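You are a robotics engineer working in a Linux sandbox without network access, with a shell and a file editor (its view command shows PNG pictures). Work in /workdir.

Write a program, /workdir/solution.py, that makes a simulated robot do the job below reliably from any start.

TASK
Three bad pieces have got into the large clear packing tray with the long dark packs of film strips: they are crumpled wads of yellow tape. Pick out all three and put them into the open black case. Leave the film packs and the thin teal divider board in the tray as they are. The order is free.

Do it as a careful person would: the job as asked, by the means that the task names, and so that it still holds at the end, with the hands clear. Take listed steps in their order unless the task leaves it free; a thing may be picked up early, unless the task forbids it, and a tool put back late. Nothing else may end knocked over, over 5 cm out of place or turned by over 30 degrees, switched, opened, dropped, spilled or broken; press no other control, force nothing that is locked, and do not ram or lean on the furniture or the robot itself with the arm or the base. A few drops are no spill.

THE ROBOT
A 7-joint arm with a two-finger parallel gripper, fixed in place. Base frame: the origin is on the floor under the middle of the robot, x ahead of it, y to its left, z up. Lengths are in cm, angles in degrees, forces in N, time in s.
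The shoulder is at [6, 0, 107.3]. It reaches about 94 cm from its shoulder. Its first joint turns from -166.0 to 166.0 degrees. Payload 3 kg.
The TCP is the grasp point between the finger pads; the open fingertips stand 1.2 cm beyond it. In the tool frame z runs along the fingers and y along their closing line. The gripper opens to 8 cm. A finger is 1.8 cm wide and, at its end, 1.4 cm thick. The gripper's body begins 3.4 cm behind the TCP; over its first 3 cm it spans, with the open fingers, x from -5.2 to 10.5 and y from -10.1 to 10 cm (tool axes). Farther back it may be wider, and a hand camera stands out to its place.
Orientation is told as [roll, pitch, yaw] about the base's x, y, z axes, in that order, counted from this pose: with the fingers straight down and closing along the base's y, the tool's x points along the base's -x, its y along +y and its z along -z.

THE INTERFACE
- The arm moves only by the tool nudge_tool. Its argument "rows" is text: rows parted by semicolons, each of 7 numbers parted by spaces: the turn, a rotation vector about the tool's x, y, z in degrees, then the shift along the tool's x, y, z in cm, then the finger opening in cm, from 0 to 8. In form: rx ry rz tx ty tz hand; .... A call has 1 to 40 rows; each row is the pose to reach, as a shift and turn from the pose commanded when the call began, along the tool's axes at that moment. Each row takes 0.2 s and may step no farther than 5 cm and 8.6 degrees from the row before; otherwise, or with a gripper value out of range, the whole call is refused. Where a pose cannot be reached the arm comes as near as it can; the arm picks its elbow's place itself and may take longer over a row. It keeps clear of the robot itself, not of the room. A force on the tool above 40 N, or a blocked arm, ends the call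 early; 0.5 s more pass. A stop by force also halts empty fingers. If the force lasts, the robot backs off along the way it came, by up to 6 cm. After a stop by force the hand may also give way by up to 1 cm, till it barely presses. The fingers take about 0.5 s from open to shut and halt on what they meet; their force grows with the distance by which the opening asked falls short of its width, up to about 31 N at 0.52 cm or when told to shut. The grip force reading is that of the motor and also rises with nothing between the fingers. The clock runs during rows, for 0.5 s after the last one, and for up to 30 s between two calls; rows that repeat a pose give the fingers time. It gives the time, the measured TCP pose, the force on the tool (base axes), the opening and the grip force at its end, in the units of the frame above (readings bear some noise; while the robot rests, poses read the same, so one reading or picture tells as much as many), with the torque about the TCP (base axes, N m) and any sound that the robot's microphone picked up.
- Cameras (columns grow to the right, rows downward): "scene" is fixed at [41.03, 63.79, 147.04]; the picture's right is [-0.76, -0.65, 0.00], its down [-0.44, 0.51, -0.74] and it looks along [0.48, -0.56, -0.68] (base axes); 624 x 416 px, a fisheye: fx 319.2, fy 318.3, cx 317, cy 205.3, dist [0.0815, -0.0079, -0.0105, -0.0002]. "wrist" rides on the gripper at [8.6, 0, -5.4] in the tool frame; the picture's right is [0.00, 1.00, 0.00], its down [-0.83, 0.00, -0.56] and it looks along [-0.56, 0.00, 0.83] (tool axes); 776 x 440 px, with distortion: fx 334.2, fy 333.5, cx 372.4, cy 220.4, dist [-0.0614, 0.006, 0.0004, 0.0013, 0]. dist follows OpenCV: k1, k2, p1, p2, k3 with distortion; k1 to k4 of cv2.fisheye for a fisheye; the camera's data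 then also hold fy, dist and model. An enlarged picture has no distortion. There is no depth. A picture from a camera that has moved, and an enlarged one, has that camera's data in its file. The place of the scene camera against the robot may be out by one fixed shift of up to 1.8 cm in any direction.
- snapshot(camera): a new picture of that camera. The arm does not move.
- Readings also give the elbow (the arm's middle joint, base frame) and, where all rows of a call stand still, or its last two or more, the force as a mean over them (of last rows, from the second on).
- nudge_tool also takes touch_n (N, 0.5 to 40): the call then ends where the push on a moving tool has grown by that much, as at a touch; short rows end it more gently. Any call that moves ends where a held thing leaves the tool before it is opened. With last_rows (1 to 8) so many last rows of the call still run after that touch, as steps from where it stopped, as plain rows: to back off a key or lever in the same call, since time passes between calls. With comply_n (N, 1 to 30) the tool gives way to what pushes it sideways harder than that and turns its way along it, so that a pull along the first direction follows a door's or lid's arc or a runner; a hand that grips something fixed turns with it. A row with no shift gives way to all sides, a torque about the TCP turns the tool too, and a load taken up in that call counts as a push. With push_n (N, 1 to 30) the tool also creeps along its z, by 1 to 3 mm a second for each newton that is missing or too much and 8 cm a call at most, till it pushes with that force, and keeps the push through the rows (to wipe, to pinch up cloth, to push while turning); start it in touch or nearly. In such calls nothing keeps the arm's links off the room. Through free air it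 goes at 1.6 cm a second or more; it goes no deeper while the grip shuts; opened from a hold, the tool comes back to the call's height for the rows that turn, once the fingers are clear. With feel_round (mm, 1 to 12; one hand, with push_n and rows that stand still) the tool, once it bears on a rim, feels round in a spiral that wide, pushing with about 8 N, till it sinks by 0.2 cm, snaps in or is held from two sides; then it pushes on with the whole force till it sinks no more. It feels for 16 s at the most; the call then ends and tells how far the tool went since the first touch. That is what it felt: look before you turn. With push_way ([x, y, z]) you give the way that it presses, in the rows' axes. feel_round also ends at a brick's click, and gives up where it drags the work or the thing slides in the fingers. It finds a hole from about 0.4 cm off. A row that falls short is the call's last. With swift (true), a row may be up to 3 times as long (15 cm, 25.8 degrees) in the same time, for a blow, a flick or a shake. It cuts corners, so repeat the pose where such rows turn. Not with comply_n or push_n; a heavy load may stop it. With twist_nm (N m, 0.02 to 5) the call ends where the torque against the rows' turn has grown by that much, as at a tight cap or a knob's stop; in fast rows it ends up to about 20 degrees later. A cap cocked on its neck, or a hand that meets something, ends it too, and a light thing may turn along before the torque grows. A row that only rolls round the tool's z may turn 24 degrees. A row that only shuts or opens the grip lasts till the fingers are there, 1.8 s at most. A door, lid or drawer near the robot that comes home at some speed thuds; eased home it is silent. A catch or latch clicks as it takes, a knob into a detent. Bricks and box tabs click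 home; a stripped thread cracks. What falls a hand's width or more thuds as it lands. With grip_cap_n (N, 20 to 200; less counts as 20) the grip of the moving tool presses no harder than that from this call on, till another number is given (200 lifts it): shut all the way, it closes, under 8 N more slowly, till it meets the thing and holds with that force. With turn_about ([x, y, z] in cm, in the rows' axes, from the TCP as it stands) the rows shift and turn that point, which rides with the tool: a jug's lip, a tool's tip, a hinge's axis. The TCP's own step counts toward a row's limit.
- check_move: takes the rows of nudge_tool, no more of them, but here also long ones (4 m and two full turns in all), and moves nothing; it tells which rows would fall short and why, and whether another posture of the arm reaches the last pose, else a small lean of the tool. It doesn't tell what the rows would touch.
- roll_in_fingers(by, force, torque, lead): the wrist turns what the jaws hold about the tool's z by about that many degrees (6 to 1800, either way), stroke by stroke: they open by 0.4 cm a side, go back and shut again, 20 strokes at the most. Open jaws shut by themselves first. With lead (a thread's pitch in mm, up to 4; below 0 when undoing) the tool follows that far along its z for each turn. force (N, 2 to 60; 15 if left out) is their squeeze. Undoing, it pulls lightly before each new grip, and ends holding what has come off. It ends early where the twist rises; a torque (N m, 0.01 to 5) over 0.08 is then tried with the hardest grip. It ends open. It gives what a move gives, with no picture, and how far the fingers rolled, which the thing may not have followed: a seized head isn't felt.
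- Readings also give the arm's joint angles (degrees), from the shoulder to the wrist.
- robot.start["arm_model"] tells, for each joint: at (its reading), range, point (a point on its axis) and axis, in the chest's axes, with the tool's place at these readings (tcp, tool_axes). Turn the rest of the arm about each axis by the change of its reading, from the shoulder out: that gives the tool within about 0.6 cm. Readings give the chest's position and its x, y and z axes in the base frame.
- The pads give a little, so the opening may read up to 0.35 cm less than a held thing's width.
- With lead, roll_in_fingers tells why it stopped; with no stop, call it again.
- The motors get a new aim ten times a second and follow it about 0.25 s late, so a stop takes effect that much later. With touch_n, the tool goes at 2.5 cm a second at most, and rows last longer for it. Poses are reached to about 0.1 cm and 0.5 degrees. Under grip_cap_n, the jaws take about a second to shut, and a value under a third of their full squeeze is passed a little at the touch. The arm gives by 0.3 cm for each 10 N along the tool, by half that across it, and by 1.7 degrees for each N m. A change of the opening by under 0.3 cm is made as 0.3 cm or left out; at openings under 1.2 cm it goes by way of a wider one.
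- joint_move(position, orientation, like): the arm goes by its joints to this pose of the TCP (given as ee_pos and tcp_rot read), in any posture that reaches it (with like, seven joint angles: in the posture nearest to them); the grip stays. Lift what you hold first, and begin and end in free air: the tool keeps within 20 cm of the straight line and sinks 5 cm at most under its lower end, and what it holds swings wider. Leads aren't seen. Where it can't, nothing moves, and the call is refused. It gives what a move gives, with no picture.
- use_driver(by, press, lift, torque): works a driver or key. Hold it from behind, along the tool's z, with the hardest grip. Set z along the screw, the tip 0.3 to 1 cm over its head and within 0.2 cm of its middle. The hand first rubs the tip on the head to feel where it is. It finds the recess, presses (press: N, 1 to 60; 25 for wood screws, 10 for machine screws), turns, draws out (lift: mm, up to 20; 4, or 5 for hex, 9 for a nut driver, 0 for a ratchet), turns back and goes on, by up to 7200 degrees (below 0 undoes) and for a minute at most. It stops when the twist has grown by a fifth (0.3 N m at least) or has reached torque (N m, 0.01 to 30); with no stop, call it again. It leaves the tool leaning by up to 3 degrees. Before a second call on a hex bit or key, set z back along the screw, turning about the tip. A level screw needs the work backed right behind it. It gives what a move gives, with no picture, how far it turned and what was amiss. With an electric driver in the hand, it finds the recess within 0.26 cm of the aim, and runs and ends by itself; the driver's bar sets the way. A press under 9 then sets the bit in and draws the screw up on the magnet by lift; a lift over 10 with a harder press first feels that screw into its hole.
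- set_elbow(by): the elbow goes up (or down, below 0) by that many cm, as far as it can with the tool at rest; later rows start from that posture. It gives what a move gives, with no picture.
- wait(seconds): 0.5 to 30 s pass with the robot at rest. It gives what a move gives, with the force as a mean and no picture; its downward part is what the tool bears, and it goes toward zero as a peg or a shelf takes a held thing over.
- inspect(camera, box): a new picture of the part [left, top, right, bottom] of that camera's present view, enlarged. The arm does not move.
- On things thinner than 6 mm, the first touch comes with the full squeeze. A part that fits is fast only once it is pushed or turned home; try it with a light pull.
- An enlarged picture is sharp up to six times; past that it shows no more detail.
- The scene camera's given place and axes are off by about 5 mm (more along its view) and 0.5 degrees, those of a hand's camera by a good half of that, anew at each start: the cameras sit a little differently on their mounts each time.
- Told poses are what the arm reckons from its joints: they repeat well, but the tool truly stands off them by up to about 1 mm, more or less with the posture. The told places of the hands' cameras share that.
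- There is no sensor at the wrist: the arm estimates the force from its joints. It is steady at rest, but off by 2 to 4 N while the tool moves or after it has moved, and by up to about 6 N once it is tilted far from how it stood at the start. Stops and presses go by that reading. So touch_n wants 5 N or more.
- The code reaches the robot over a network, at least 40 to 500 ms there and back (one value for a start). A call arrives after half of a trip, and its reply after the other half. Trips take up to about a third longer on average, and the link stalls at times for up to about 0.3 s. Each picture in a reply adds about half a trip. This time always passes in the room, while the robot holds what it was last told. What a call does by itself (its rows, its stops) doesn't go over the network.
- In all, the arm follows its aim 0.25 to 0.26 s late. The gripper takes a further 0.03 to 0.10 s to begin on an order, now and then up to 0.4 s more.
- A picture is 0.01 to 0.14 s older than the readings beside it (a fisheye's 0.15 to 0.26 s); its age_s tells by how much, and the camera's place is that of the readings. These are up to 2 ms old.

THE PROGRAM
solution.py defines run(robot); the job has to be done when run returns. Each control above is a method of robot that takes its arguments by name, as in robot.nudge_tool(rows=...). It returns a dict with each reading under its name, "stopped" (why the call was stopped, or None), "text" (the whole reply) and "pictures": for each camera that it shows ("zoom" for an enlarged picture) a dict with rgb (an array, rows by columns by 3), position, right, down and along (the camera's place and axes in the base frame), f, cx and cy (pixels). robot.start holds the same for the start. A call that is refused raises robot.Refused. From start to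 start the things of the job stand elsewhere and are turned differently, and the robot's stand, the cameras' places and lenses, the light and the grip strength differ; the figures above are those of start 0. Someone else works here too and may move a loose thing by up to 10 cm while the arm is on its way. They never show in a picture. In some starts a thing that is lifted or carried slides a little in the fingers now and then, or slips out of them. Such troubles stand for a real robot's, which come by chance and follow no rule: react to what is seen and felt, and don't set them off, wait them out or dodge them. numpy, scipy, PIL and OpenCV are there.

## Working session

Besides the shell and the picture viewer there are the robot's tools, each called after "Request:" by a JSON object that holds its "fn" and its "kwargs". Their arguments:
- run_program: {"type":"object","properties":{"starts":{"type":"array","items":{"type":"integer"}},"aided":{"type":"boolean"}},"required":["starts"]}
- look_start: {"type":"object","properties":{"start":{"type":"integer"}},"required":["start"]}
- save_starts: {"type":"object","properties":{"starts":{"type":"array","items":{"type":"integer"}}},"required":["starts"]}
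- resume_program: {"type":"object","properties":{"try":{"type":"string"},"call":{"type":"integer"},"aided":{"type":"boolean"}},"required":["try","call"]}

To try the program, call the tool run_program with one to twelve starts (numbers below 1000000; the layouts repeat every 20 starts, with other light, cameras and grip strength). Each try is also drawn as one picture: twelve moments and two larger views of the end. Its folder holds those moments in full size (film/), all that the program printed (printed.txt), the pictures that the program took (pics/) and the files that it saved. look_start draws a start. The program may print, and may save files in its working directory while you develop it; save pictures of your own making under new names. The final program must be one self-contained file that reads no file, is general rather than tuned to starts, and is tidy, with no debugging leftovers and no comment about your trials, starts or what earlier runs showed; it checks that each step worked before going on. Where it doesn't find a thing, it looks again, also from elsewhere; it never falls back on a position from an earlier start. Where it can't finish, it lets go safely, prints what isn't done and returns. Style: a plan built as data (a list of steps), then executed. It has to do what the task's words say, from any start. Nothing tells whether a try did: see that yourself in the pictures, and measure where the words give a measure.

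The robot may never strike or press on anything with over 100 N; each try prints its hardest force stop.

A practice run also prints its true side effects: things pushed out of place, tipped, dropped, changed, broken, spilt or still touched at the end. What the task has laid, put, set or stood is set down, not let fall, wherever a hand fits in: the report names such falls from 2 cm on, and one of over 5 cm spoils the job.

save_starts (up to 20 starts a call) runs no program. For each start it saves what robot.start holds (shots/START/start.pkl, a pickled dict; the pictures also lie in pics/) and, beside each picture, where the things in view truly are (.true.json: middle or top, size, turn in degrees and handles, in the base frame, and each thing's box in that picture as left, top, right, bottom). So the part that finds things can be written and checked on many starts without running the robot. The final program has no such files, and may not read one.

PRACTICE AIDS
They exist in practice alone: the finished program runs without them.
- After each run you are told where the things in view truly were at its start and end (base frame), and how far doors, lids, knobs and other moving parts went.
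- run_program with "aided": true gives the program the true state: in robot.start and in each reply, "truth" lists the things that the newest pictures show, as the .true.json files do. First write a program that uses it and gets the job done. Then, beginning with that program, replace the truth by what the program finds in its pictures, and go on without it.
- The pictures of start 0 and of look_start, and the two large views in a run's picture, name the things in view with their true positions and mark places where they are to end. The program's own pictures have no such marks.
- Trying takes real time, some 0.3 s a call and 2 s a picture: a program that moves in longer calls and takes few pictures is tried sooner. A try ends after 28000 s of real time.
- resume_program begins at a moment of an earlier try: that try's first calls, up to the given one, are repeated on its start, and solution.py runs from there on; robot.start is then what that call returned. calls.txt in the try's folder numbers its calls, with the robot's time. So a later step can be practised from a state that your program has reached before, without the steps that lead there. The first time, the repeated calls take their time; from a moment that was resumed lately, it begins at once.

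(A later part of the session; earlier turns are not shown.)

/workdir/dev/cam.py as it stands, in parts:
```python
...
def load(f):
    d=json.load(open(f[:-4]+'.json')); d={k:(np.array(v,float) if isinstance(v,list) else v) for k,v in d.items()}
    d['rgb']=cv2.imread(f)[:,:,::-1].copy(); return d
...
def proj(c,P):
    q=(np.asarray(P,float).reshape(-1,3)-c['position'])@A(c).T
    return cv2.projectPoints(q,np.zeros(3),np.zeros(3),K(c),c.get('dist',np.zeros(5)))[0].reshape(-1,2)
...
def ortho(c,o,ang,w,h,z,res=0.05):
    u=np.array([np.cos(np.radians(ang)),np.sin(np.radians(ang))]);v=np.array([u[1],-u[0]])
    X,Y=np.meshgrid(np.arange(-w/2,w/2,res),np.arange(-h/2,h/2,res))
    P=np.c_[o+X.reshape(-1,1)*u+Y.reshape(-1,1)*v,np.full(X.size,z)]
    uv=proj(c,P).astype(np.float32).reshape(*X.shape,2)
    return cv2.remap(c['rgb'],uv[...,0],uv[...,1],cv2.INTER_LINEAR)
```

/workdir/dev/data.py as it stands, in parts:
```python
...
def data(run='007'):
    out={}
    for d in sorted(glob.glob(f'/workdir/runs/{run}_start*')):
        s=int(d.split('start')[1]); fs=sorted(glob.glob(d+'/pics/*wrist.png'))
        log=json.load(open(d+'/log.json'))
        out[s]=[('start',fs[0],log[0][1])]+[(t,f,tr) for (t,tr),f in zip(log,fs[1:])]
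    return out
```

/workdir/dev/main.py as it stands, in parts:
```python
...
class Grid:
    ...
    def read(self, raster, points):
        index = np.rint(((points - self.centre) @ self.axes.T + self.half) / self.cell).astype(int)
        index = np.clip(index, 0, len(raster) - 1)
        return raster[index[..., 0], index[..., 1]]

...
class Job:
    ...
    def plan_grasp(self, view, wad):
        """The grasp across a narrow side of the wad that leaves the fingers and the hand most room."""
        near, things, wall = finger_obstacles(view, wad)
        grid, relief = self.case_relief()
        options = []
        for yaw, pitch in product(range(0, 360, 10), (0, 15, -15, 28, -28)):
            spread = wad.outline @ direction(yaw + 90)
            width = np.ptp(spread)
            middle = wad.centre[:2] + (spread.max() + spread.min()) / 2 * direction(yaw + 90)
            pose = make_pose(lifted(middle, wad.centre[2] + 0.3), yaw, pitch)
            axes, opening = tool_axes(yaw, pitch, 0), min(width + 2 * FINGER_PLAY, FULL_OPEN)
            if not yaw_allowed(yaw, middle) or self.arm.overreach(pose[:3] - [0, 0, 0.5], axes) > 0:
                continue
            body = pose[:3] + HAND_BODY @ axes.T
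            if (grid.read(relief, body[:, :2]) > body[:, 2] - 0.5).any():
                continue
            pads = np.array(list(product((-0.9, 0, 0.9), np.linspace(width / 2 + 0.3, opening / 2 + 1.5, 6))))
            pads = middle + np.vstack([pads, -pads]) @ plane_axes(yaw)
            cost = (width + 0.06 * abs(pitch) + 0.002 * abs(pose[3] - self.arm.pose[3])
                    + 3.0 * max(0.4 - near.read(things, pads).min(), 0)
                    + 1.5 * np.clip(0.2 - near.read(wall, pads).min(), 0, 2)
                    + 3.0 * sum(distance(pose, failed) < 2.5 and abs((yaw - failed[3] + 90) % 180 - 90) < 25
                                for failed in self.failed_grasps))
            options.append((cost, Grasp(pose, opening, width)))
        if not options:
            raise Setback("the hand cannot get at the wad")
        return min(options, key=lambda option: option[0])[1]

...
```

View /workdir/dev/a.png

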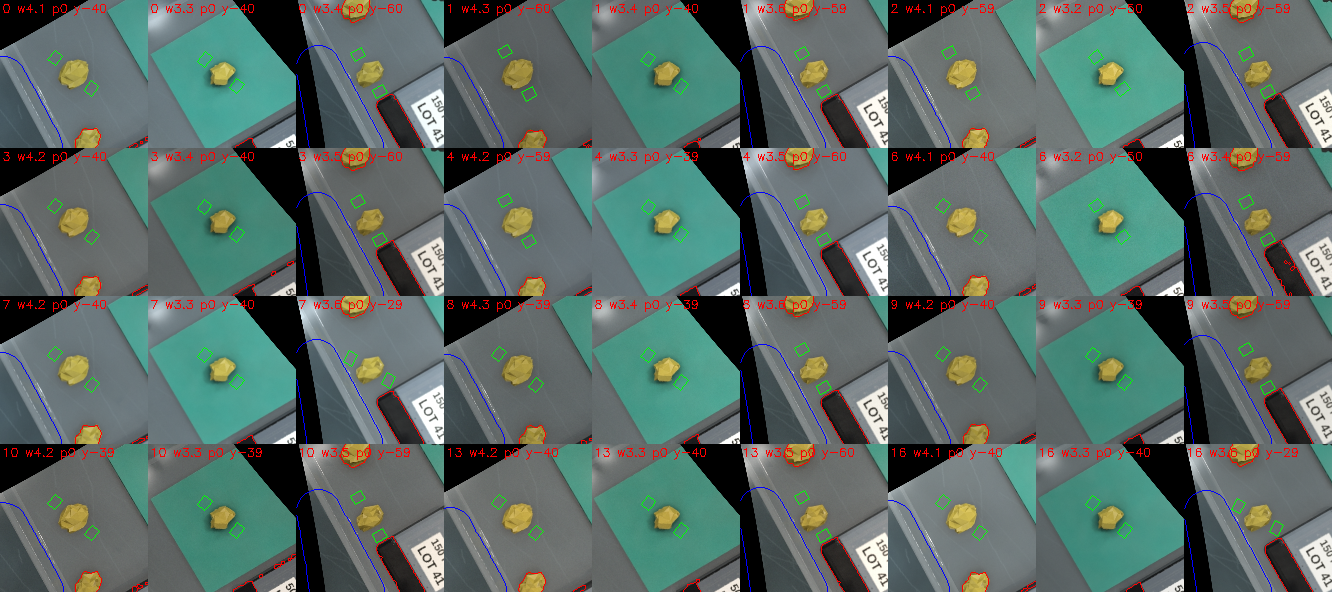

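```bash
cd /workdir/dev && python - <<'E'
s=open('main.py').read()
s=s.replace("+ 3.0 * max(0.4 - near.read(things, pads).min(), 0)","+ 2.0 * max(0.9 - near.read(things, pads).min(), 0)")
open('main.py','w').write(s)
E
cat > shim.py <<'E'


# ---- development logging
_run = run
class _Proxy:
    def __init__(self, robot):
        self.r, self.start, self.Refused, self.n = robot, robot.start, robot.Refused, 0
        self.f = open("log.txt", "w")
    def log(self, *a):
        print(*a, file=self.f, flush=True)
    def __getattr__(self, name):
        def call(**k):
            self.n += 1
            o = getattr(self.r, name)(**k)
            if name == "nudge_tool":
                self.log(self.n, "t%.0f" % o["time_s"], "rows", k["rows"].count(";") + 1, "T" if "touch_n" in k else "", o["ee_pos"], o["tcp_rot"], "w", o["gripper_width"], "F", o["ft_force"], (o["stopped"] or "")[:70])
            else:
                self.log(self.n, name)
            return o
        return call
def run(robot):
    global build_plan
    p = _Proxy(robot); plain = build_plan
    def wrap(step):
        def action(job):
            p.log("==", step.label)
            try:
                step.action(job)
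            except Exception as e:
                p.log("!!", repr(e)); raise
            finally:
                r = lambda v: None if v is None else np.round(np.array(v, float), 2).tolist()
                p.log("   level", r(job.level), "case", r(job.case), "loose", r(job.loose), "counted", job.counted, "spot", r(job.spot), "grasp", job.grasp and (r(job.grasp.pose), r(job.grasp.width)))
        return step._replace(action=action)
    build_plan = lambda: [wrap(s) for s in plain()]
    try:
        _run(p)
    finally:
        build_plan = plain
E
cat main.py shim.py > ../solution.py
```

```text
(no output)
```

Request:
{"fn": "run_program", "kwargs": {"starts": [100]}}

```text
start 100: the program ran to its end; ended at 132 s after 76 calls; force stops 0; side effects: none; picture: runs/009_start100/film.png
truly, at the start (base frame, cm): wad of used tape middle [47.4, 37.5, 76.2], turned -45.0 degrees; storage case middle [80.6, 18.4, 78.3], turned 45.0 degrees; wad of used tape middle [40.4, 54.3, 76.3], turned -45.0 degrees; wad of used tape middle [58.0, 39.6, 76.1], turned -45.0 degrees; divider board middle [40.0, 56.1, 75.0], turned -59.0 degrees
truly, at the end (base frame, cm): wad of used tape middle [78.9, 13.8, 76.2], turned -30.0 degrees; storage case middle [80.6, 18.4, 78.3], turned 45.0 degrees; wad of used tape middle [81.8, 24.0, 76.0], turned 121.0 degrees; wad of used tape middle [85.2, 19.8, 76.1], turned -28.0 degrees; divider board middle [40.1, 56.1, 75.0], turned -59.0 degrees
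Done: 3 wads are in the case.
```

View /workdir/runs/009_start100/film.png

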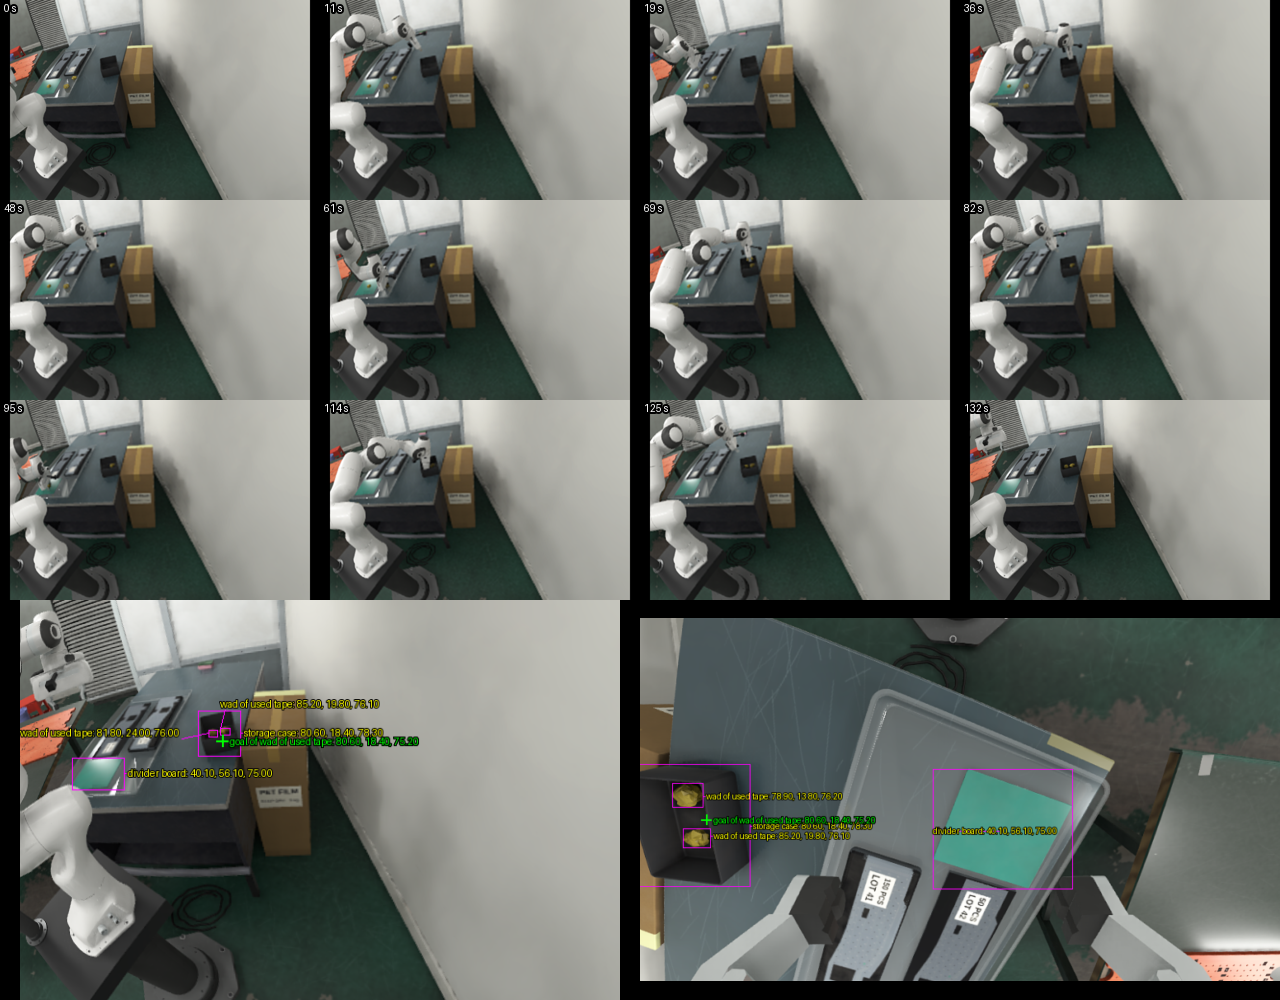

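```bash
cd /workdir/runs/009_start100 && cut -c1-230 log.txt
```

```text
== survey the table
1 t3 rows 10  [38.17, 38.01, 113.79] [0.1, 15.8, 50.2] w 7.99 F [-1.6, 0.6, 0.8] 
2 snapshot
3 t6 rows 11  [61.98, 25.84, 113.73] [-0.2, 16.3, 24.5] w 7.99 F [-1.1, 0.6, 0.0] 
4 snapshot
   level 75.9 case None loose [[46.98, 37.14, 75.9], [39.8, 54.28, 75.9], [57.55, 39.31, 75.9]] counted 0 spot None grasp None
== look into the case
5 t11 rows 21  [77.4, 21.0, 96.76] [-0.3, 22.3, 147.0] w 7.99 F [0.2, -0.7, 0.2] 
6 snapshot
7 t12 rows 3  [73.15, 18.89, 96.66] [0.2, 22.0, 135.0] w 7.99 F [0.8, 0.8, -0.3] 
8 snapshot
9 t14 rows 4  [79.79, 25.7, 96.71] [0.1, 21.9, 134.9] w 7.99 F [-0.2, 0.0, 1.2] 
10 snapshot
11 t15 rows 2  [76.42, 22.24, 96.58] [-0.1, 22.0, 134.9] w 7.99 F [0.3, 0.6, 0.9] 
12 snapshot
   level 75.9 case [80.66, 18.05, 45.25, 19.06, 14.26, 81.85] loose [[46.98, 37.14, 75.9], [39.8, 54.28, 75.9], [57.55, 39.31, 75.9]] counted 0 spot None grasp None
== find wad 1
13 t19 rows 13  [53.34, 43.43, 90.69] [0.0, 22.1, 134.9] w 7.99 F [1.9, -0.1, 0.1] 
14 snapshot
15 t21 rows 5  [57.92, 39.28, 86.89] [-0.1, -0.2, 120.1] w 5.19 F [-1.8, 0.9, 0.9] 
16 t22 rows 3  [57.87, 39.28, 82.9] [-0.2, -0.1, 120.1] w 5.19 F [-0.3, 0.7, 1.5] 
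17 snapshot
   level 75.9 case [80.66, 18.05, 45.25, 19.06, 14.26, 81.85] loose [[46.98, 37.14, 75.9], [39.8, 54.28, 75.9]] counted 0 spot None grasp ([57.85, 39.22, 76.34, 120.0, 0.0, 0.0], 3.55)
== pick up wad 1
18 t23 rows 3  [57.84, 39.25, 80.4] [0.3, -0.2, 120.1] w 5.19 F [-0.8, -0.7, 1.3] 
19 t27 rows 21 T [57.86, 39.2, 76.08] [0.3, 0.3, 120.1] w 5.19 F [-1.2, 0.3, 1.5] stopped in row 17: the force on the tool changed by as much as was ask
20 t28 rows 1  [57.85, 39.16, 76.36] [-0.3, -0.1, 120.1] w 5.19 F [-0.4, 0.5, 0.3] 
21 t30 rows 2  [57.87, 39.15, 76.39] [-0.3, -0.1, 120.1] w 3.36 F [-0.5, 0.6, 0.2] 
22 snapshot
23 t32 rows 6  [57.81, 39.17, 86.82] [-0.2, -0.1, 120.1] w 3.36 F [0.2, 0.1, 0.2] 
   level 75.9 case [80.66, 18.05, 45.25, 19.06, 14.26, 81.85] loose [[46.98, 37.14, 75.9], [39.8, 54.28, 75.9]] counted 0 spot None grasp ([57.85, 39.22, 76.34, 120.0, 0.0, 0.0], 3.55)
== carry wad 1 to the case
24 t36 rows 14  [84.86, 18.79, 86.99] [-14.0, 0.0, 135.0] w 3.35 F [0.3, -0.2, 1.0] 
25 snapshot
   level 75.9 case [80.66, 18.05, 45.25, 19.06, 14.26, 81.85] loose [[46.98, 37.14, 75.9], [39.8, 54.28, 75.9]] counted 0 spot [3.58, -2.42, 77.25, 90.0, 0.0, -14.0] grasp ([57.85, 39.22, 76.34, 120.0, 0.0, 0.0], 3.55)
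== set wad 1 down in the case
26 t37 rows 2  [84.86, 18.89, 84.92] [-13.9, 0.0, 135.0] w 3.35 F [-0.7, 0.9, 1.4] 
27 t43 rows 26 T [84.95, 18.88, 77.3] [-13.9, 0.0, 135.5] w 3.35 F [-1.2, 0.3, 1.6] 
28 t44 rows 2  [84.95, 18.88, 77.29] [-13.9, 0.0, 135.5] w 4.94 F [-1.2, 0.3, 1.6] 
29 t45 rows 3  [84.47, 18.42, 79.71] [-13.9, 0.0, 135.5] w 4.94 F [-0.2, 0.1, 1.1] 
30 t47 rows 4  [84.47, 18.44, 86.79] [-14.0, 0.0, 135.5] w 4.94 F [-0.1, -0.8, 0.5] 
   level 75.9 case [80.66, 18.05, 45.25, 19.06, 14.26, 81.85] loose [[46.98, 37.14, 75.9], [39.8, 54.28, 75.9]] counted 0 spot [3.58, -2.42, 77.25, 90.0, 0.0, -14.0] grasp ([57.85, 39.22, 76.34, 120.0, 0.0, 0.0], 3.55)
== see wad 1 in the case
31 t48 rows 6  [76.46, 22.19, 96.64] [-0.1, 22.0, 135.0] w 7.99 F [-0.3, -0.8, 0.1] 
32 snapshot
   level 75.9 case [80.6, 18.1, 45.0, 19.06, 14.26, 81.85] loose [[46.98, 37.14, 75.9], [39.8, 54.28, 75.9]] counted 1 spot [3.58, -2.42, 77.25, 90.0, 0.0, -14.0] grasp ([57.85, 39.22, 76.34, 120.0, 0.0, 0.0], 3.55)
== find wad 2
33 t52 rows 16  [42.63, 41.2, 90.71] [-0.1, 22.1, 135.0] w 7.99 F [-1.4, -1.2, 0.5] 
34 snapshot
35 t54 rows 4  [47.53, 37.22, 86.81] [0.1, -0.1, 130.1] w 5.89 F [-1.5, 0.1, 1.6] 
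36 t55 rows 3  [47.51, 37.03, 82.94] [0.0, 0.0, 130.0] w 5.89 F [-0.5, 0.4, 2.1] 
37 snapshot
   level 75.9 case [80.6, 18.1, 45.0, 19.06, 14.26, 81.85] loose [[39.8, 54.28, 75.9]] counted 1 spot [3.58, -2.42, 77.25, 90.0, 0.0, -14.0] grasp ([47.48, 37.08, 76.52, 130.0, 0.0, 0.0], 4.28)
== pick up wad 2
38 t56 rows 2  [47.49, 37.01, 80.62] [0.0, 0.0, 130.0] w 5.89 F [-0.8, -0.2, 0.1] 
39 t61 rows 22 T [47.53, 37.08, 76.07] [0.1, 0.0, 130.0] w 5.89 F [-0.9, 0.2, 1.7] stopped in row 18: the force on the tool changed by as much as was ask
40 t61 rows 1  [47.45, 37.16, 76.39] [0.0, 0.0, 130.0] w 5.89 F [-0.3, -0.1, 0.0] 
41 t63 rows 2  [47.44, 37.13, 76.37] [0.0, 0.0, 130.0] w 4.09 F [-0.3, -0.1, 0.0] 
42 snapshot
43 t64 rows 6  [47.37, 37.09, 86.88] [0.0, 0.1, 130.0] w 4.09 F [-0.6, 1.0, -0.4] 
   level 75.9 case [80.6, 18.1, 45.0, 19.06, 14.26, 81.85] loose [[39.8, 54.28, 75.9]] counted 1 spot [3.58, -2.42, 77.25, 90.0, 0.0, -14.0] grasp ([47.48, 37.08, 76.52, 130.0, 0.0, 0.0], 4.28)
== carry wad 2 to the case
44 t69 rows 16  [79.32, 14.52, 86.79] [13.6, 0.2, 135.0] w 4.09 F [-1.6, 0.8, -0.2] 
45 snapshot
   level 75.9 case [80.6, 18.1, 45.0, 19.06, 14.26, 81.85] loose [[39.8, 54.28, 75.9]] counted 1 spot [-3.58, -1.62, 77.25, 90.0, 0.0, 14.0] grasp ([47.48, 37.08, 76.52, 130.0, 0.0, 0.0], 4.28)
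== set wad 2 down in the case
46 t70 rows 2  [79.19, 14.42, 85.09] [14.1, 0.0, 135.0] w 4.09 F [-1.6, 0.0, 0.9] 
47 t76 rows 27 T [79.16, 14.48, 77.26] [14.1, 0.0, 135.0] w 4.07 F [-1.4, 0.2, 1.6] 
48 t78 rows 2  [79.16, 14.48, 77.27] [14.1, 0.0, 135.0] w 5.68 F [-1.4, 0.2, 1.7] 
49 t79 rows 3  [79.66, 14.88, 79.66] [14.1, 0.0, 135.0] w 5.68 F [-0.5, 1.0, 0.1] 
50 t80 rows 4  [79.61, 14.88, 86.78] [14.1, 0.0, 135.0] w 5.68 F [-0.5, -1.2, 0.9] 
   level 75.9 case [80.6, 18.1, 45.0, 19.06, 14.26, 81.85] loose [[39.8, 54.28, 75.9]] counted 1 spot [-3.58, -1.62, 77.25, 90.0, 0.0, 14.0] grasp ([47.48, 37.08, 76.52, 130.0, 0.0, 0.0], 4.28)
== see wad 2 in the case
51 t82 rows 5  [76.43, 22.3, 96.68] [0.0, 21.8, 135.1] w 7.98 F [-0.7, -0.3, 1.5] 
52 snapshot
   level 75.9 case [80.63, 18.04, 45.0, 19.06, 14.26, 81.85] loose [[39.8, 54.28, 75.9]] counted 2 spot [-3.58, -1.62, 77.25, 90.0, 0.0, 14.0] grasp ([47.48, 37.08, 76.52, 130.0, 0.0, 0.0], 4.28)
== find wad 3
53 t87 rows 22  [35.55, 58.43, 90.75] [0.0, 21.9, 135.1] w 7.98 F [-0.8, 0.0, -0.1] 
54 snapshot
55 t89 rows 4  [40.4, 54.14, 86.85] [-0.3, 0.2, 130.0] w 4.98 F [-0.4, -0.4, 0.1] 
56 t90 rows 3  [40.27, 54.16, 82.91] [0.2, 0.0, 130.0] w 4.98 F [-1.0, -1.1, 1.2] 
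57 snapshot
   level 75.9 case [80.63, 18.04, 45.0, 19.06, 14.26, 81.85] loose [] counted 2 spot [-3.58, -1.62, 77.25, 90.0, 0.0, 14.0] grasp ([40.31, 54.13, 76.39, 130.0, 0.0, 0.0], 3.38)
== pick up wad 3
58 t92 rows 3  [40.25, 54.04, 80.46] [0.3, 0.0, 130.0] w 4.98 F [-0.4, -1.2, 0.5] 
59 t95 rows 21 T [40.33, 54.12, 76.38] [0.2, 0.1, 130.0] w 4.97 F [-1.5, 0.0, 2.5] stopped in row 16: the force on the tool changed by as much as was ask
60 t96 rows 1  [40.32, 54.14, 76.7] [-0.2, -0.2, 130.0] w 4.98 F [-1.4, -0.1, 0.2] 
61 t98 rows 2  [40.32, 54.14, 76.69] [-0.2, -0.2, 130.0] w 3.36 F [-1.4, -0.1, 0.2] 
62 snapshot
63 t100 rows 6  [40.27, 54.17, 86.84] [-0.2, -0.2, 129.9] w 3.36 F [-0.9, 1.2, -1.1] 
   level 75.9 case [80.63, 18.04, 45.0, 19.06, 14.26, 81.85] loose [] counted 2 spot [-3.58, -1.62, 77.25, 90.0, 0.0, 14.0] grasp ([40.31, 54.13, 76.39, 130.0, 0.0, 0.0], 3.38)
== carry wad 3 to the case
64 t107 rows 30  [80.94, 22.9, 86.76] [14.4, 8.0, -44.7] w 3.33 F [0.0, -0.3, 0.5] 
65 snapshot
   level 75.9 case [80.63, 18.04, 45.0, 19.06, 14.26, 81.85] loose [] counted 2 spot [3.58, 3.23, 77.56, -90.0, 8.0, 14.0] grasp ([40.31, 54.13, 76.39, 130.0, 0.0, 0.0], 3.38)
== set wad 3 down in the case
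66 t108 rows 2  [80.91, 22.89, 85.11] [13.9, 8.2, -45.3] w 3.33 F [0.0, 0.0, 1.3] 
67 t114 rows 26 T [80.93, 22.77, 77.59] [13.7, 7.9, -44.9] w 3.33 F [0.3, -0.2, 1.7] 
68 t115 rows 2  [80.92, 22.78, 77.59] [13.7, 7.9, -44.9] w 4.93 F [0.1, -0.3, 1.7] 
69 t116 rows 3  [80.66, 22.16, 79.95] [13.7, 7.9, -44.9] w 4.93 F [0.2, 0.6, 0.4] 
70 t118 rows 4  [80.65, 22.13, 86.83] [13.7, 7.9, -44.9] w 4.93 F [0.3, 0.5, 0.2] 
   level 75.9 case [80.63, 18.04, 45.0, 19.06, 14.26, 81.85] loose [] counted 2 spot [3.58, 3.23, 77.56, -90.0, 8.0, 14.0] grasp ([40.31, 54.13, 76.39, 130.0, 0.0, 0.0], 3.38)
== see wad 3 in the case
71 t125 rows 31  [76.42, 22.27, 96.61] [0.2, 22.0, 135.1] w 7.99 F [-0.4, -1.3, 0.3] 
72 snapshot
   level 75.9 case [80.61, 18.04, 45.0, 19.06, 14.26, 81.85] loose [] counted 3 spot [3.58, 3.23, 77.56, -90.0, 8.0, 14.0] grasp ([40.31, 54.13, 76.39, 130.0, 0.0, 0.0], 3.38)
== see that no wad is left
73 t129 rows 19  [61.89, 26.25, 113.29] [-0.2, 15.6, 25.1] w 7.99 F [-0.8, 2.1, 0.6] 
74 snapshot
75 t132 rows 11  [37.89, 38.21, 113.52] [0.0, 16.0, 50.1] w 7.99 F [-0.5, -0.6, 0.8] 
76 snapshot
   level 75.9 case [80.61, 18.04, 45.0, 19.06, 14.26, 81.85] loose [] counted 3 spot [3.58, 3.23, 77.56, -90.0, 8.0, 14.0] grasp ([40.31, 54.13, 76.39, 130.0, 0.0, 0.0], 3.38)
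```

Request:
{"fn": "run_program", "kwargs": {"starts": [101,102,103,104,105,106,107,108,109,110]}}

```text
start 101: the program ran to its end; ended at 152 s after 84 calls; force stops 0; side effects: none; picture: runs/010_start101/film.png
truly, at the start (base frame, cm): wad of used tape middle [47.4, 30.4, 76.2], turned -45.0 degrees; storage case middle [77.1, 11.6, 78.3], turned -134.0 degrees; wad of used tape middle [40.4, 47.3, 76.3], turned -45.0 degrees; wad of used tape middle [58.0, 32.6, 76.1], turned -45.0 degrees
truly, at the end (base frame, cm): wad of used tape middle [82.3, 12.8, 76.2], turned -30.0 degrees; storage case middle [77.1, 11.6, 78.3], turned -134.0 degrees; wad of used tape middle [77.9, 16.6, 76.0], turned 126.0 degrees; wad of used tape middle [76.5, 7.7, 76.1], turned -29.0 degrees; divider board middle [40.0, 49.0, 75.0], turned -59.0 degrees
Done: 3 wads are in the case.

start 102: the program ran to its end; ended at 179 s after 92 calls; force stops 0; side effects: none; picture: runs/010_start102/film.png
truly, at the start (base frame, cm): wad of used tape middle [47.4, 23.3, 76.2], turned -45.0 degrees; storage case middle [80.6, 4.2, 78.3], turned 45.0 degrees; wad of used tape middle [40.4, 40.2, 76.3], turned -45.0 degrees; wad of used tape middle [58.0, 25.5, 76.1], turned -45.0 degrees; divider board middle [40.1, 41.9, 75.0], turned -59.0 degrees
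truly, at the end (base frame, cm): wad of used tape middle [81.0, 8.8, 76.2], turned -48.0 degrees; storage case middle [80.6, 4.2, 78.3], turned 45.0 degrees; wad of used tape middle [84.8, 5.2, 76.0], turned -41.0 degrees; wad of used tape middle [79.3, -0.4, 76.1], turned -32.0 degrees; divider board middle [40.1, 42.0, 75.0], turned -59.0 degrees
pick up wad 2: the fingers did not close on the wad
Done: 3 wads are in the case.

start 103: the program ran to its end; ended at 144 s after 76 calls; force stops 0; side effects: none; picture: runs/010_start103/film.png
truly, at the start (base frame, cm): wad of used tape middle [43.8, 33.9, 76.2], turned -45.0 degrees; storage case middle [77.1, 14.9, 78.3], turned 45.0 degrees; wad of used tape middle [36.8, 50.8, 76.3], turned -45.0 degrees; wad of used tape middle [54.5, 36.1, 76.1], turned -45.0 degrees
truly, at the end (base frame, cm): wad of used tape middle [81.2, 15.5, 76.2], turned -38.0 degrees; storage case middle [77.1, 14.9, 78.3], turned 45.0 degrees; wad of used tape middle [76.8, 11.0, 76.1], turned -30.0 degrees; divider board middle [36.5, 52.6, 75.0], turned -59.0 degrees
Done: 3 wads are in the case.

start 104: the program ran to its end; ended at 141 s after 76 calls; force stops 0; side effects: none; picture: runs/010_start104/film.png
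truly, at the start (base frame, cm): wad of used tape middle [50.9, 33.9, 76.2], turned -45.0 degrees; storage case middle [84.1, 14.9, 78.3], turned 45.0 degrees; wad of used tape middle [43.9, 50.8, 76.3], turned -45.0 degrees; wad of used tape middle [61.5, 36.1, 76.1], turned -45.0 degrees
truly, at the end (base frame, cm): wad of used tape middle [80.5, 12.7, 76.2], turned 143.0 degrees; storage case middle [84.1, 14.9, 78.3], turned 45.0 degrees; wad of used tape middle [88.9, 15.0, 76.0], turned -61.0 degrees; wad of used tape middle [84.9, 18.3, 76.1], turned 152.0 degrees; divider board middle [43.5, 52.6, 75.0], turned -60.0 degrees
Done: 3 wads are in the case.

start 105: the program ran to its end; ended at 147 s after 82 calls; force stops 0; side effects: none; picture: runs/010_start105/film.png
truly, at the start (base frame, cm): wad of used tape middle [47.4, 30.4, 76.2], turned -45.0 degrees; storage case middle [80.6, 11.3, 78.3], turned 45.0 degrees; wad of used tape middle [40.4, 47.3, 76.3], turned -45.0 degrees; wad of used tape middle [58.0, 32.5, 76.1], turned -45.0 degrees; divider board middle [40.1, 49.0, 75.0], turned -59.0 degrees
truly, at the end (base frame, cm): wad of used tape middle [85.7, 13.1, 76.2], turned -57.0 degrees; storage case middle [80.6, 11.3, 78.3], turned 45.0 degrees; wad of used tape middle [80.0, 7.6, 76.1], turned -31.0 degrees; divider board middle [40.1, 49.0, 75.0], turned -59.0 degrees
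Done: 3 wads are in the case.

start 106: the program ran to its end; ended at 137 s after 77 calls; force stops 0; side effects: none; picture: runs/010_start106/film.png
truly, at the start (base frame, cm): wad of used tape middle [47.4, 23.3, 76.2], turned -45.0 degrees; storage case middle [80.6, 4.3, 78.3], turned 45.0 degrees; wad of used tape middle [40.4, 40.2, 76.3], turned -45.0 degrees; wad of used tape middle [58.0, 25.5, 76.1], turned -45.0 degrees; divider board middle [40.0, 41.9, 75.0], turned -59.0 degrees
truly, at the end (base frame, cm): wad of used tape middle [84.8, 5.5, 76.2], turned -39.0 degrees; storage case middle [80.6, 4.3, 78.3], turned 45.0 degrees; wad of used tape middle [79.1, -0.8, 76.1], turned -65.0 degrees; divider board middle [40.1, 41.9, 75.0], turned -59.0 degrees
Done: 3 wads are in the case.

start 107: the program ran to its end; ended at 165 s after 76 calls; force stops 0; side effects: none; picture: runs/010_start107/film.png
truly, at the start (base frame, cm): wad of used tape middle [43.9, 33.9, 76.2], turned -45.0 degrees; storage case middle [77.1, 14.8, 78.3], turned 45.0 degrees; wad of used tape middle [36.9, 50.8, 76.3], turned -45.0 degrees; wad of used tape middle [54.5, 36.1, 76.1], turned -45.0 degrees
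truly, at the end (base frame, cm): wad of used tape middle [82.6, 16.6, 76.2], turned -58.0 degrees; storage case middle [77.1, 14.8, 78.3], turned 45.0 degrees; wad of used tape middle [79.4, 20.1, 76.0], turned 111.0 degrees; wad of used tape middle [74.8, 9.4, 76.1], turned -48.0 degrees; divider board middle [36.5, 52.5, 75.0], turned -59.0 degrees
Done: 3 wads are in the case.

start 108: the program ran to its end; ended at 188 s after 89 calls; force stops 0; side effects: none; picture: runs/010_start108/film.png
truly, at the start (base frame, cm): wad of used tape middle [50.9, 33.9, 76.2], turned -45.0 degrees; storage case middle [84.1, 14.8, 78.3], turned 45.0 degrees; wad of used tape middle [43.9, 50.8, 76.3], turned -45.0 degrees; wad of used tape middle [61.5, 36.1, 76.1], turned -45.0 degrees; divider board middle [43.6, 52.5, 75.0], turned -59.0 degrees
truly, at the end (base frame, cm): wad of used tape middle [83.3, 11.5, 76.2], turned 119.0 degrees; storage case middle [84.1, 14.8, 78.3], turned 45.0 degrees; wad of used tape middle [87.4, 17.5, 76.1], turned -29.0 degrees; divider board middle [43.6, 52.5, 75.0], turned -59.0 degrees
pick up wad 2: the fingers did not get down beside the wad
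Done: 3 wads are in the case.

start 109: the program ran to its end; ended at 154 s after 84 calls; force stops 0; side effects: none; picture: runs/010_start109/film.png
truly, at the start (base frame, cm): wad of used tape middle [47.4, 30.4, 76.2], turned -45.0 degrees; storage case middle [80.6, 11.3, 78.3], turned 45.0 degrees; wad of used tape middle [40.4, 47.3, 76.3], turned -45.0 degrees; wad of used tape middle [58.0, 32.6, 76.1], turned -45.0 degrees; divider board middle [40.0, 49.0, 75.0], turned -59.0 degrees
truly, at the end (base frame, cm): wad of used tape middle [85.0, 12.3, 76.2], turned -38.0 degrees; storage case middle [80.6, 11.3, 78.3], turned 45.0 degrees; wad of used tape middle [81.7, 15.9, 76.0], turned 140.0 degrees; wad of used tape middle [79.6, 7.0, 76.1], turned -33.0 degrees; divider board middle [40.0, 49.0, 75.0], turned -59.0 degrees
Done: 3 wads are in the case.

start 110: the program ran to its end; ended at 138 s after 76 calls; force stops 0; side effects: none; picture: runs/010_start110/film.png
truly, at the start (base frame, cm): wad of used tape middle [47.4, 23.3, 76.2], turned -45.0 degrees; storage case middle [80.6, 4.2, 78.3], turned 45.0 degrees; wad of used tape middle [40.4, 40.2, 76.3], turned -45.0 degrees; wad of used tape middle [58.0, 25.5, 76.1], turned -45.0 degrees; divider board middle [40.1, 41.9, 75.0], turned -59.0 degrees; packing tray middle [64.3, 46.4, 76.2], turned -61.0 degrees
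truly, at the end (base frame, cm): wad of used tape middle [84.8, 5.7, 76.2], turned -31.0 degrees; storage case middle [80.6, 4.2, 78.3], turned 45.0 degrees; wad of used tape middle [79.1, -0.6, 76.1], turned -10.0 degrees; divider board middle [40.1, 41.9, 75.0], turned -60.0 degrees
Done: 3 wads are in the case.
```

```bash
cd /workdir && cat > dev/last.py <<'E'
import sys,glob,os
sys.path.insert(0,'/workdir/dev')
from cam import *
ims=[]
for d in sorted(sum([glob.glob(f'/workdir/runs/{r}_start*') for r in sys.argv[1:]],[])):
    fs=sorted(glob.glob(d+'/pics/*wrist.png'))
    for f in fs[::-1]:
        c=load(f)
        if c['position'][2]<110: break
    im=ortho(c,c['position'][:2],45,30,24,80,0.11)[:,:,::-1].copy()
    cv2.putText(im,d.split('/')[-1],(3,14),0,.5,(0,0,255)); ims.append(im)
while len(ims)%5: ims.append(0*ims[0])
cv2.imwrite('/workdir/dev/a.png',np.vstack([np.hstack(ims[i:i+5]) for i in range(0,len(ims),5)]))
E
python dev/last.py 010; cd runs; for s in 102 108; do echo "#### $s"; awk '/== find wad 2/{c++} c==1' 010_start$s/log.txt | cut -c1-200 | head -14; awk '/== find wad 2/{c++} c==2' 010_start$s/log.txt | cut -c1-200 | head -16; done
```

```text
#### 102
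== find wad 2
33 t60 rows 16  [42.79, 27.62, 90.59] [-0.1, 22.1, 135.6] w 8.01 F [0.5, 0.7, -0.1] 
34 snapshot
35 t62 rows 4  [47.25, 22.84, 86.77] [-0.3, -0.3, 139.8] w 5.79 F [-0.5, -0.1, -0.9] 
36 t64 rows 3  [47.34, 22.96, 82.87] [0.3, -0.1, 140.3] w 5.79 F [-2.0, -0.7, -0.5] 
37 snapshot
   level 75.8 case [80.39, 3.85, 45.25, 19.05, 14.19, 81.8] loose [[39.89, 40.47, 75.8]] counted 1 spot [-3.57, -2.4, 77.2, 90.0, 0.0, 14.0] grasp ([47.28, 22.93, 76.44, 140.0, 0.0, 0.0], 4.24)
== pick up wad 2
38 t65 rows 2  [47.31, 22.92, 80.54] [-0.1, 0.3, 139.8] w 5.79 F [-1.1, -0.5, 0.1] 
39 t70 rows 21 T [47.27, 22.92, 76.17] [-0.1, 0.2, 139.8] w 5.79 F [-0.8, -1.3, -1.0] stopped in row 17: the force on the tool changed by as much as was ask
40 t70 rows 1  [47.27, 22.89, 76.49] [0.3, -0.1, 140.3] w 5.79 F [0.0, -0.3, -1.5] 
41 t72 rows 2  [47.28, 22.9, 76.49] [0.3, -0.1, 140.3] w 0.0 F [0.2, -0.3, -1.5] 
42 t74 rows 2  [47.28, 22.9, 76.49] [0.3, -0.1, 140.3] w 5.85 F [0.2, -0.3, -1.6] 
!! Setback('the fingers did not close on the wad')
== find wad 2
46 t85 rows 22  [35.61, 44.47, 90.2] [0.1, 22.3, 135.1] w 7.95 F [-1.4, 1.3, -2.4] 
47 t86 rows 1  [35.7, 44.7, 90.59] [0.1, 22.2, 135.2] w 7.95 F [-1.2, 0.7, -2.6] 
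48 snapshot
49 t88 rows 4  [40.11, 39.93, 86.79] [-0.2, -0.5, 130.0] w 4.95 F [-0.3, 0.9, -2.8] 
50 t90 rows 3  [40.1, 40.06, 82.82] [-0.2, 0.2, 130.0] w 4.95 F [-0.6, -0.7, 0.1] 
51 snapshot
   level 75.8 case [80.42, 3.89, 45.25, 19.05, 14.19, 81.8] loose [] counted 1 spot [-3.57, -2.4, 77.2, 90.0, 0.0, 14.0] grasp ([40.09, 39.96, 76.44, 130.0, 0.0, 0.0], 3.38)
== pick up wad 2
52 t91 rows 2  [40.07, 39.91, 80.51] [0.1, 0.0, 130.0] w 4.95 F [-0.4, -0.1, -1.1] 
53 t95 rows 21 T [40.13, 39.96, 76.5] [0.1, 0.0, 130.1] w 4.95 F [-0.6, -0.7, 1.3] stopped in row 16: the force on the tool changed by as much as was ask
54 t96 rows 1  [40.06, 39.94, 76.73] [0.1, 0.0, 130.0] w 4.95 F [-1.2, -1.2, -2.0] 
55 t98 rows 2  [40.06, 39.95, 76.74] [0.1, 0.0, 130.0] w 3.45 F [-0.9, -1.1, -2.2] 
56 snapshot
57 t101 rows 6  [39.99, 39.89, 86.77] [0.2, 0.0, 130.1] w 3.45 F [0.5, -1.0, -2.9] 
   level 75.8 case [80.42, 3.89, 45.25, 19.05, 14.19, 81.8] loose [] counted 1 spot [-3.57, -2.4, 77.2, 90.0, 0.0, 14.0] grasp ([40.09, 39.96, 76.44, 130.0, 0.0, 0.0], 3.38)
#### 108
== find wad 2
33 t63 rows 15  [46.48, 38.29, 90.43] [0.1, 22.1, 135.1] w 7.98 F [2.7, -0.9, 2.6] 
34 snapshot
35 t66 rows 4  [50.71, 33.95, 86.87] [-0.2, 0.0, 130.0] w 5.7 F [0.9, -1.1, -0.5] 
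36 t67 rows 3  [50.62, 33.97, 82.75] [-0.2, 0.0, 130.1] w 5.7 F [1.5, 0.1, 0.4] 
37 snapshot
   level 75.75 case [83.93, 14.87, 45.0, 18.83, 13.98, 81.82] loose [[43.68, 51.38, 75.75]] counted 1 spot [3.51, -0.77, 77.22, 90.0, 0.0, -14.0] grasp ([50.71, 33.92, 76.43, 130.0, 0.0, 0.0], 4.14)
== pick up wad 2
38 t69 rows 2  [50.72, 33.92, 80.59] [0.3, 0.3, 130.1] w 5.7 F [1.3, -2.4, 1.8] 
39 t72 rows 22 T [50.8, 33.86, 78.01] [0.4, 0.3, 130.1] w 5.7 F [0.6, 0.5, 0.2] stopped in row 12: the force on the tool changed by as much as was ask
40 t74 rows 13 T [50.73, 33.9, 77.97] [0.4, 0.1, 130.1] w 5.7 F [1.2, -0.4, 1.0] stopped in row 2: the force on the tool changed by as much as was aske
!! Setback('the fingers did not get down beside the wad')
   level 75.75 case [83.93, 14.87, 45.0, 18.83, 13.98, 81.82] loose [[43.68, 51.38, 75.75]] counted 1 spot [3.51, -0.77, 77.22, 90.0, 0.0, -14.0] grasp ([50.71, 33.92, 76.43, 130.0, 0.0, 0.0], 4.14)
== survey the table
== find wad 2
44 t86 rows 22  [39.53, 55.4, 90.27] [-0.5, 22.1, 134.6] w 7.98 F [1.8, -1.5, 1.3] 
45 snapshot
46 t89 rows 4  [43.38, 50.96, 86.79] [0.0, 0.3, 130.4] w 4.89 F [1.2, -0.8, 0.6] 
47 t91 rows 3  [43.67, 50.99, 82.81] [0.2, -0.1, 129.9] w 4.89 F [0.1, 1.3, 0.4] 
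48 snapshot
   level 75.75 case [83.88, 14.89, 45.0, 18.83, 13.98, 81.82] loose [] counted 1 spot [3.51, -0.77, 77.22, 90.0, 0.0, -14.0] grasp ([43.56, 50.96, 76.41, 130.0, 0.0, 0.0], 3.29)
== pick up wad 2
49 t93 rows 2  [43.56, 50.91, 80.6] [-0.4, 0.1, 129.9] w 4.89 F [-0.3, 0.9, -0.4] 
50 t97 rows 22 T [43.56, 50.92, 76.48] [-0.1, 0.0, 129.9] w 4.89 F [2.1, -1.5, -1.3] stopped in row 16: the force on the tool changed by as much as was ask
51 t98 rows 1  [43.56, 50.93, 76.76] [-0.2, 0.0, 129.9] w 4.89 F [1.9, 0.4, -1.6] 
52 t100 rows 2  [43.53, 50.95, 76.75] [0.4, -0.1, 129.9] w 3.39 F [1.9, -1.2, -0.7] 
53 snapshot
54 t103 rows 6  [43.52, 50.94, 86.85] [0.4, -0.1, 129.9] w 3.39 F [1.2, 0.3, -1.4] 
   level 75.75 case [83.88, 14.89, 45.0, 18.83, 13.98, 81.82] loose [] counted 1 spot [3.51, -0.77, 77.22, 90.0, 0.0, -14.0] grasp ([43.56, 50.96, 76.41, 130.0, 0.0, 0.0], 3.29)
== carry wad 2 to the case
```

View /workdir/dev/a.png

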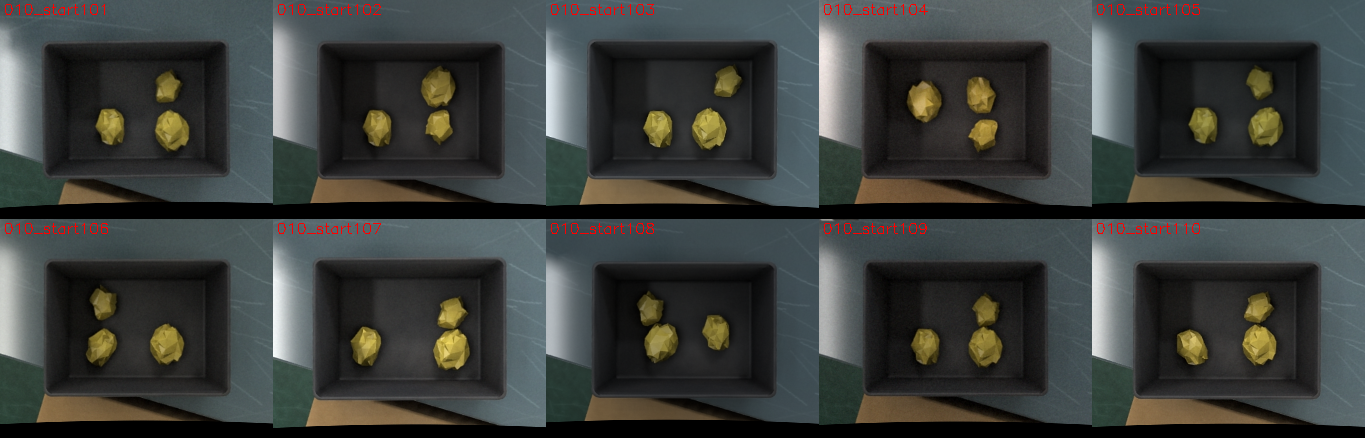

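```bash
cd /workdir/runs; for s in 102 108; do echo "#### $s"; awk '/== find wad 3/{c++} c==1' 010_start$s/log.txt | cut -c1-220 | head -19;  ls 010_start$s/pics/*wrist.png | xargs -n1 basename | tr '\n' ' '; done; for s in 101 105 106 109; do echo "### $s"; awk '/^==/{printf "%s%s: ", (n?n" | ":""), substr($0,4,14); n=0} /^[0-9]/{n++} END{print n}' 010_start$s/log.txt; done
```

```text
#### 102
== find wad 3
67 t126 rows 17  [44.34, 32.13, 113.26] [0.0, 16.3, 39.7] w 8.01 F [-0.9, -1.1, -0.8] 
68 snapshot
69 t130 rows 11  [58.77, 31.8, 90.64] [0.0, 21.7, 39.9] w 8.01 F [-1.4, -0.5, -0.4] 
70 snapshot
71 t134 rows 16  [54.11, 27.99, 86.72] [0.1, -0.1, -50.4] w 5.79 F [-1.0, 0.3, -0.1] 
72 t136 rows 3  [54.12, 27.98, 82.84] [-0.1, -0.1, -49.7] w 5.79 F [-3.4, 0.6, -1.1] 
73 snapshot
   level 75.8 case [80.41, 3.87, 45.25, 19.05, 14.19, 81.8] loose [] counted 2 spot [3.57, -2.4, 77.2, 90.0, 0.0, -14.0] grasp ([54.29, 28.14, 76.6, -50.0, 0.0, 0.0], 4.21)
== pick up wad 3
74 t137 rows 2  [54.26, 28.11, 80.69] [-0.1, -0.1, -50.1] w 5.79 F [-0.2, 0.0, -0.7] 
75 t142 rows 21 T [54.32, 28.21, 76.19] [0.0, 0.3, -50.1] w 5.79 F [-0.4, -0.6, -0.8] stopped in row 18: the force on the tool changed by as much as was ask
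76 t142 rows 1  [54.2, 28.06, 76.48] [-0.2, -0.1, -50.2] w 5.79 F [-0.9, -0.3, -1.8] 
77 t144 rows 2  [54.21, 28.07, 76.48] [-0.2, -0.1, -50.2] w 4.11 F [-0.8, -0.3, -1.8] 
78 snapshot
79 t147 rows 6  [54.17, 28.07, 86.74] [-0.3, -0.1, -50.1] w 4.11 F [-0.8, 0.1, -1.3] 
   level 75.8 case [80.41, 3.87, 45.25, 19.05, 14.19, 81.8] loose [] counted 2 spot [3.57, -2.4, 77.2, 90.0, 0.0, -14.0] grasp ([54.29, 28.14, 76.6, -50.0, 0.0, 0.0], 4.21)
== carry wad 3 to the case
80 t151 rows 13  [80.79, 8.82, 86.86] [14.3, 8.1, -44.6] w 4.11 F [-2.5, 0.2, -1.8] 
000_wrist.png 002_wrist.png 005_wrist.png 008_wrist.png 010_wrist.png 012_wrist.png 015_wrist.png 017_wrist.png 021_wrist.png 027_wrist.png 031_wrist.png 041_wrist.png 043_wrist.png 047_wrist.png 057_wrist.png 061_wrist.png 064_wrist.png 071_wrist.png 075_wrist.png 084_wrist.png 086_wrist.png 089_wrist.png 092_wrist.png 098_wrist.png 102_wrist.png 112_wrist.png 114_wrist.png 117_wrist.png #### 108
== find wad 3
64 t135 rows 18  [40.47, 35.86, 113.2] [-0.3, 16.1, 45.9] w 7.98 F [1.6, -1.0, 0.0] 
65 snapshot
66 t138 rows 10  [48.82, 37.62, 90.49] [0.5, 21.6, 46.2] w 7.98 F [0.8, -0.6, 0.7] 
67 snapshot
68 t143 rows 15  [44.91, 33.21, 86.83] [-0.3, -0.2, -40.3] w 5.76 F [1.6, -0.5, 0.1] 
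69 t144 rows 3  [44.79, 33.3, 82.72] [0.0, 0.1, -39.7] w 5.76 F [1.3, -1.1, 0.3] 
70 snapshot
   level 75.75 case [83.89, 14.88, 45.0, 18.83, 13.98, 81.82] loose [] counted 2 spot [-4.01, 2.32, 77.41, -90.0, 0.0, -14.0] grasp ([44.88, 33.29, 76.66, -40.0, 0.0, 0.0], 4.17)
== pick up wad 3
71 t146 rows 2  [44.89, 33.35, 80.84] [0.0, 0.1, -40.2] w 5.76 F [2.1, -1.6, 1.2] 
72 t151 rows 22 T [44.9, 33.29, 76.15] [0.1, -0.2, -39.9] w 5.76 F [1.0, -0.1, 1.8] stopped in row 18: the force on the tool changed by as much as was ask
73 t152 rows 1  [44.89, 33.29, 76.47] [0.1, -0.2, -39.9] w 5.76 F [0.5, -0.6, 0.1] 
74 t154 rows 2  [44.89, 33.3, 76.46] [0.1, -0.2, -39.9] w 4.11 F [0.6, -0.7, 0.0] 
75 snapshot
76 t157 rows 6  [44.95, 33.23, 86.88] [0.1, -0.2, -39.9] w 4.11 F [-0.1, -0.1, -0.5] 
   level 75.75 case [83.89, 14.88, 45.0, 18.83, 13.98, 81.82] loose [] counted 2 spot [-4.01, 2.32, 77.41, -90.0, 0.0, -14.0] grasp ([44.88, 33.29, 76.66, -40.0, 0.0, 0.0], 4.17)
== carry wad 3 to the case
77 t164 rows 30  [83.18, 11.97, 86.54] [8.1, 7.7, 134.8] w 4.05 F [0.9, -1.0, 0.7] 
000_wrist.png 002_wrist.png 005_wrist.png 008_wrist.png 010_wrist.png 012_wrist.png 015_wrist.png 017_wrist.png 021_wrist.png 027_wrist.png 031_wrist.png 041_wrist.png 043_wrist.png 047_wrist.png 055_wrist.png 058_wrist.png 062_wrist.png 068_wrist.png 073_wrist.png 082_wrist.png 084_wrist.png 087_wrist.png 090_wrist.png 096_wrist.png 101_wrist.png 109_wrist.png 112_wrist.png 114_wrist.png ### 101
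survey the tab: 4 | look into the : 8 | find wad 1: 13 | pick up wad 1: 6 | carry wad 1 to: 2 | set wad 1 down: 5 | see wad 1 in t: 2 | find wad 2: 5 | pick up wad 2: 6 | carry wad 2 to: 2 | set wad 2 down: 5 | see wad 2 in t: 2 | find wad 3: 5 | pick up wad 3: 6 | carry wad 3 to: 2 | set wad 3 down: 5 | see wad 3 in t: 2 | see that no wa: 4
### 105
survey the tab: 4 | look into the : 14 | find wad 1: 5 | pick up wad 1: 6 | carry wad 1 to: 2 | set wad 1 down: 5 | see wad 1 in t: 2 | find wad 2: 5 | pick up wad 2: 6 | carry wad 2 to: 2 | set wad 2 down: 5 | see wad 2 in t: 2 | find wad 3: 5 | pick up wad 3: 6 | carry wad 3 to: 2 | set wad 3 down: 5 | see wad 3 in t: 2 | see that no wa: 4
### 106
survey the tab: 4 | look into the : 8 | find wad 1: 5 | pick up wad 1: 7 | carry wad 1 to: 2 | set wad 1 down: 5 | see wad 1 in t: 2 | find wad 2: 5 | pick up wad 2: 6 | carry wad 2 to: 2 | set wad 2 down: 5 | see wad 2 in t: 2 | find wad 3: 5 | pick up wad 3: 6 | carry wad 3 to: 2 | set wad 3 down: 5 | see wad 3 in t: 2 | see that no wa: 4
### 109
survey the tab: 4 | look into the : 8 | find wad 1: 5 | pick up wad 1: 6 | carry wad 1 to: 2 | set wad 1 down: 5 | see wad 1 in t: 2 | find wad 2: 5 | pick up wad 2: 6 | carry wad 2 to: 2 | set wad 2 down: 5 | see wad 2 in t: 2 | find wad 3: 13 | pick up wad 3: 6 | carry wad 3 to: 2 | set wad 3 down: 5 | see wad 3 in t: 2 | see that no wa: 4
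```

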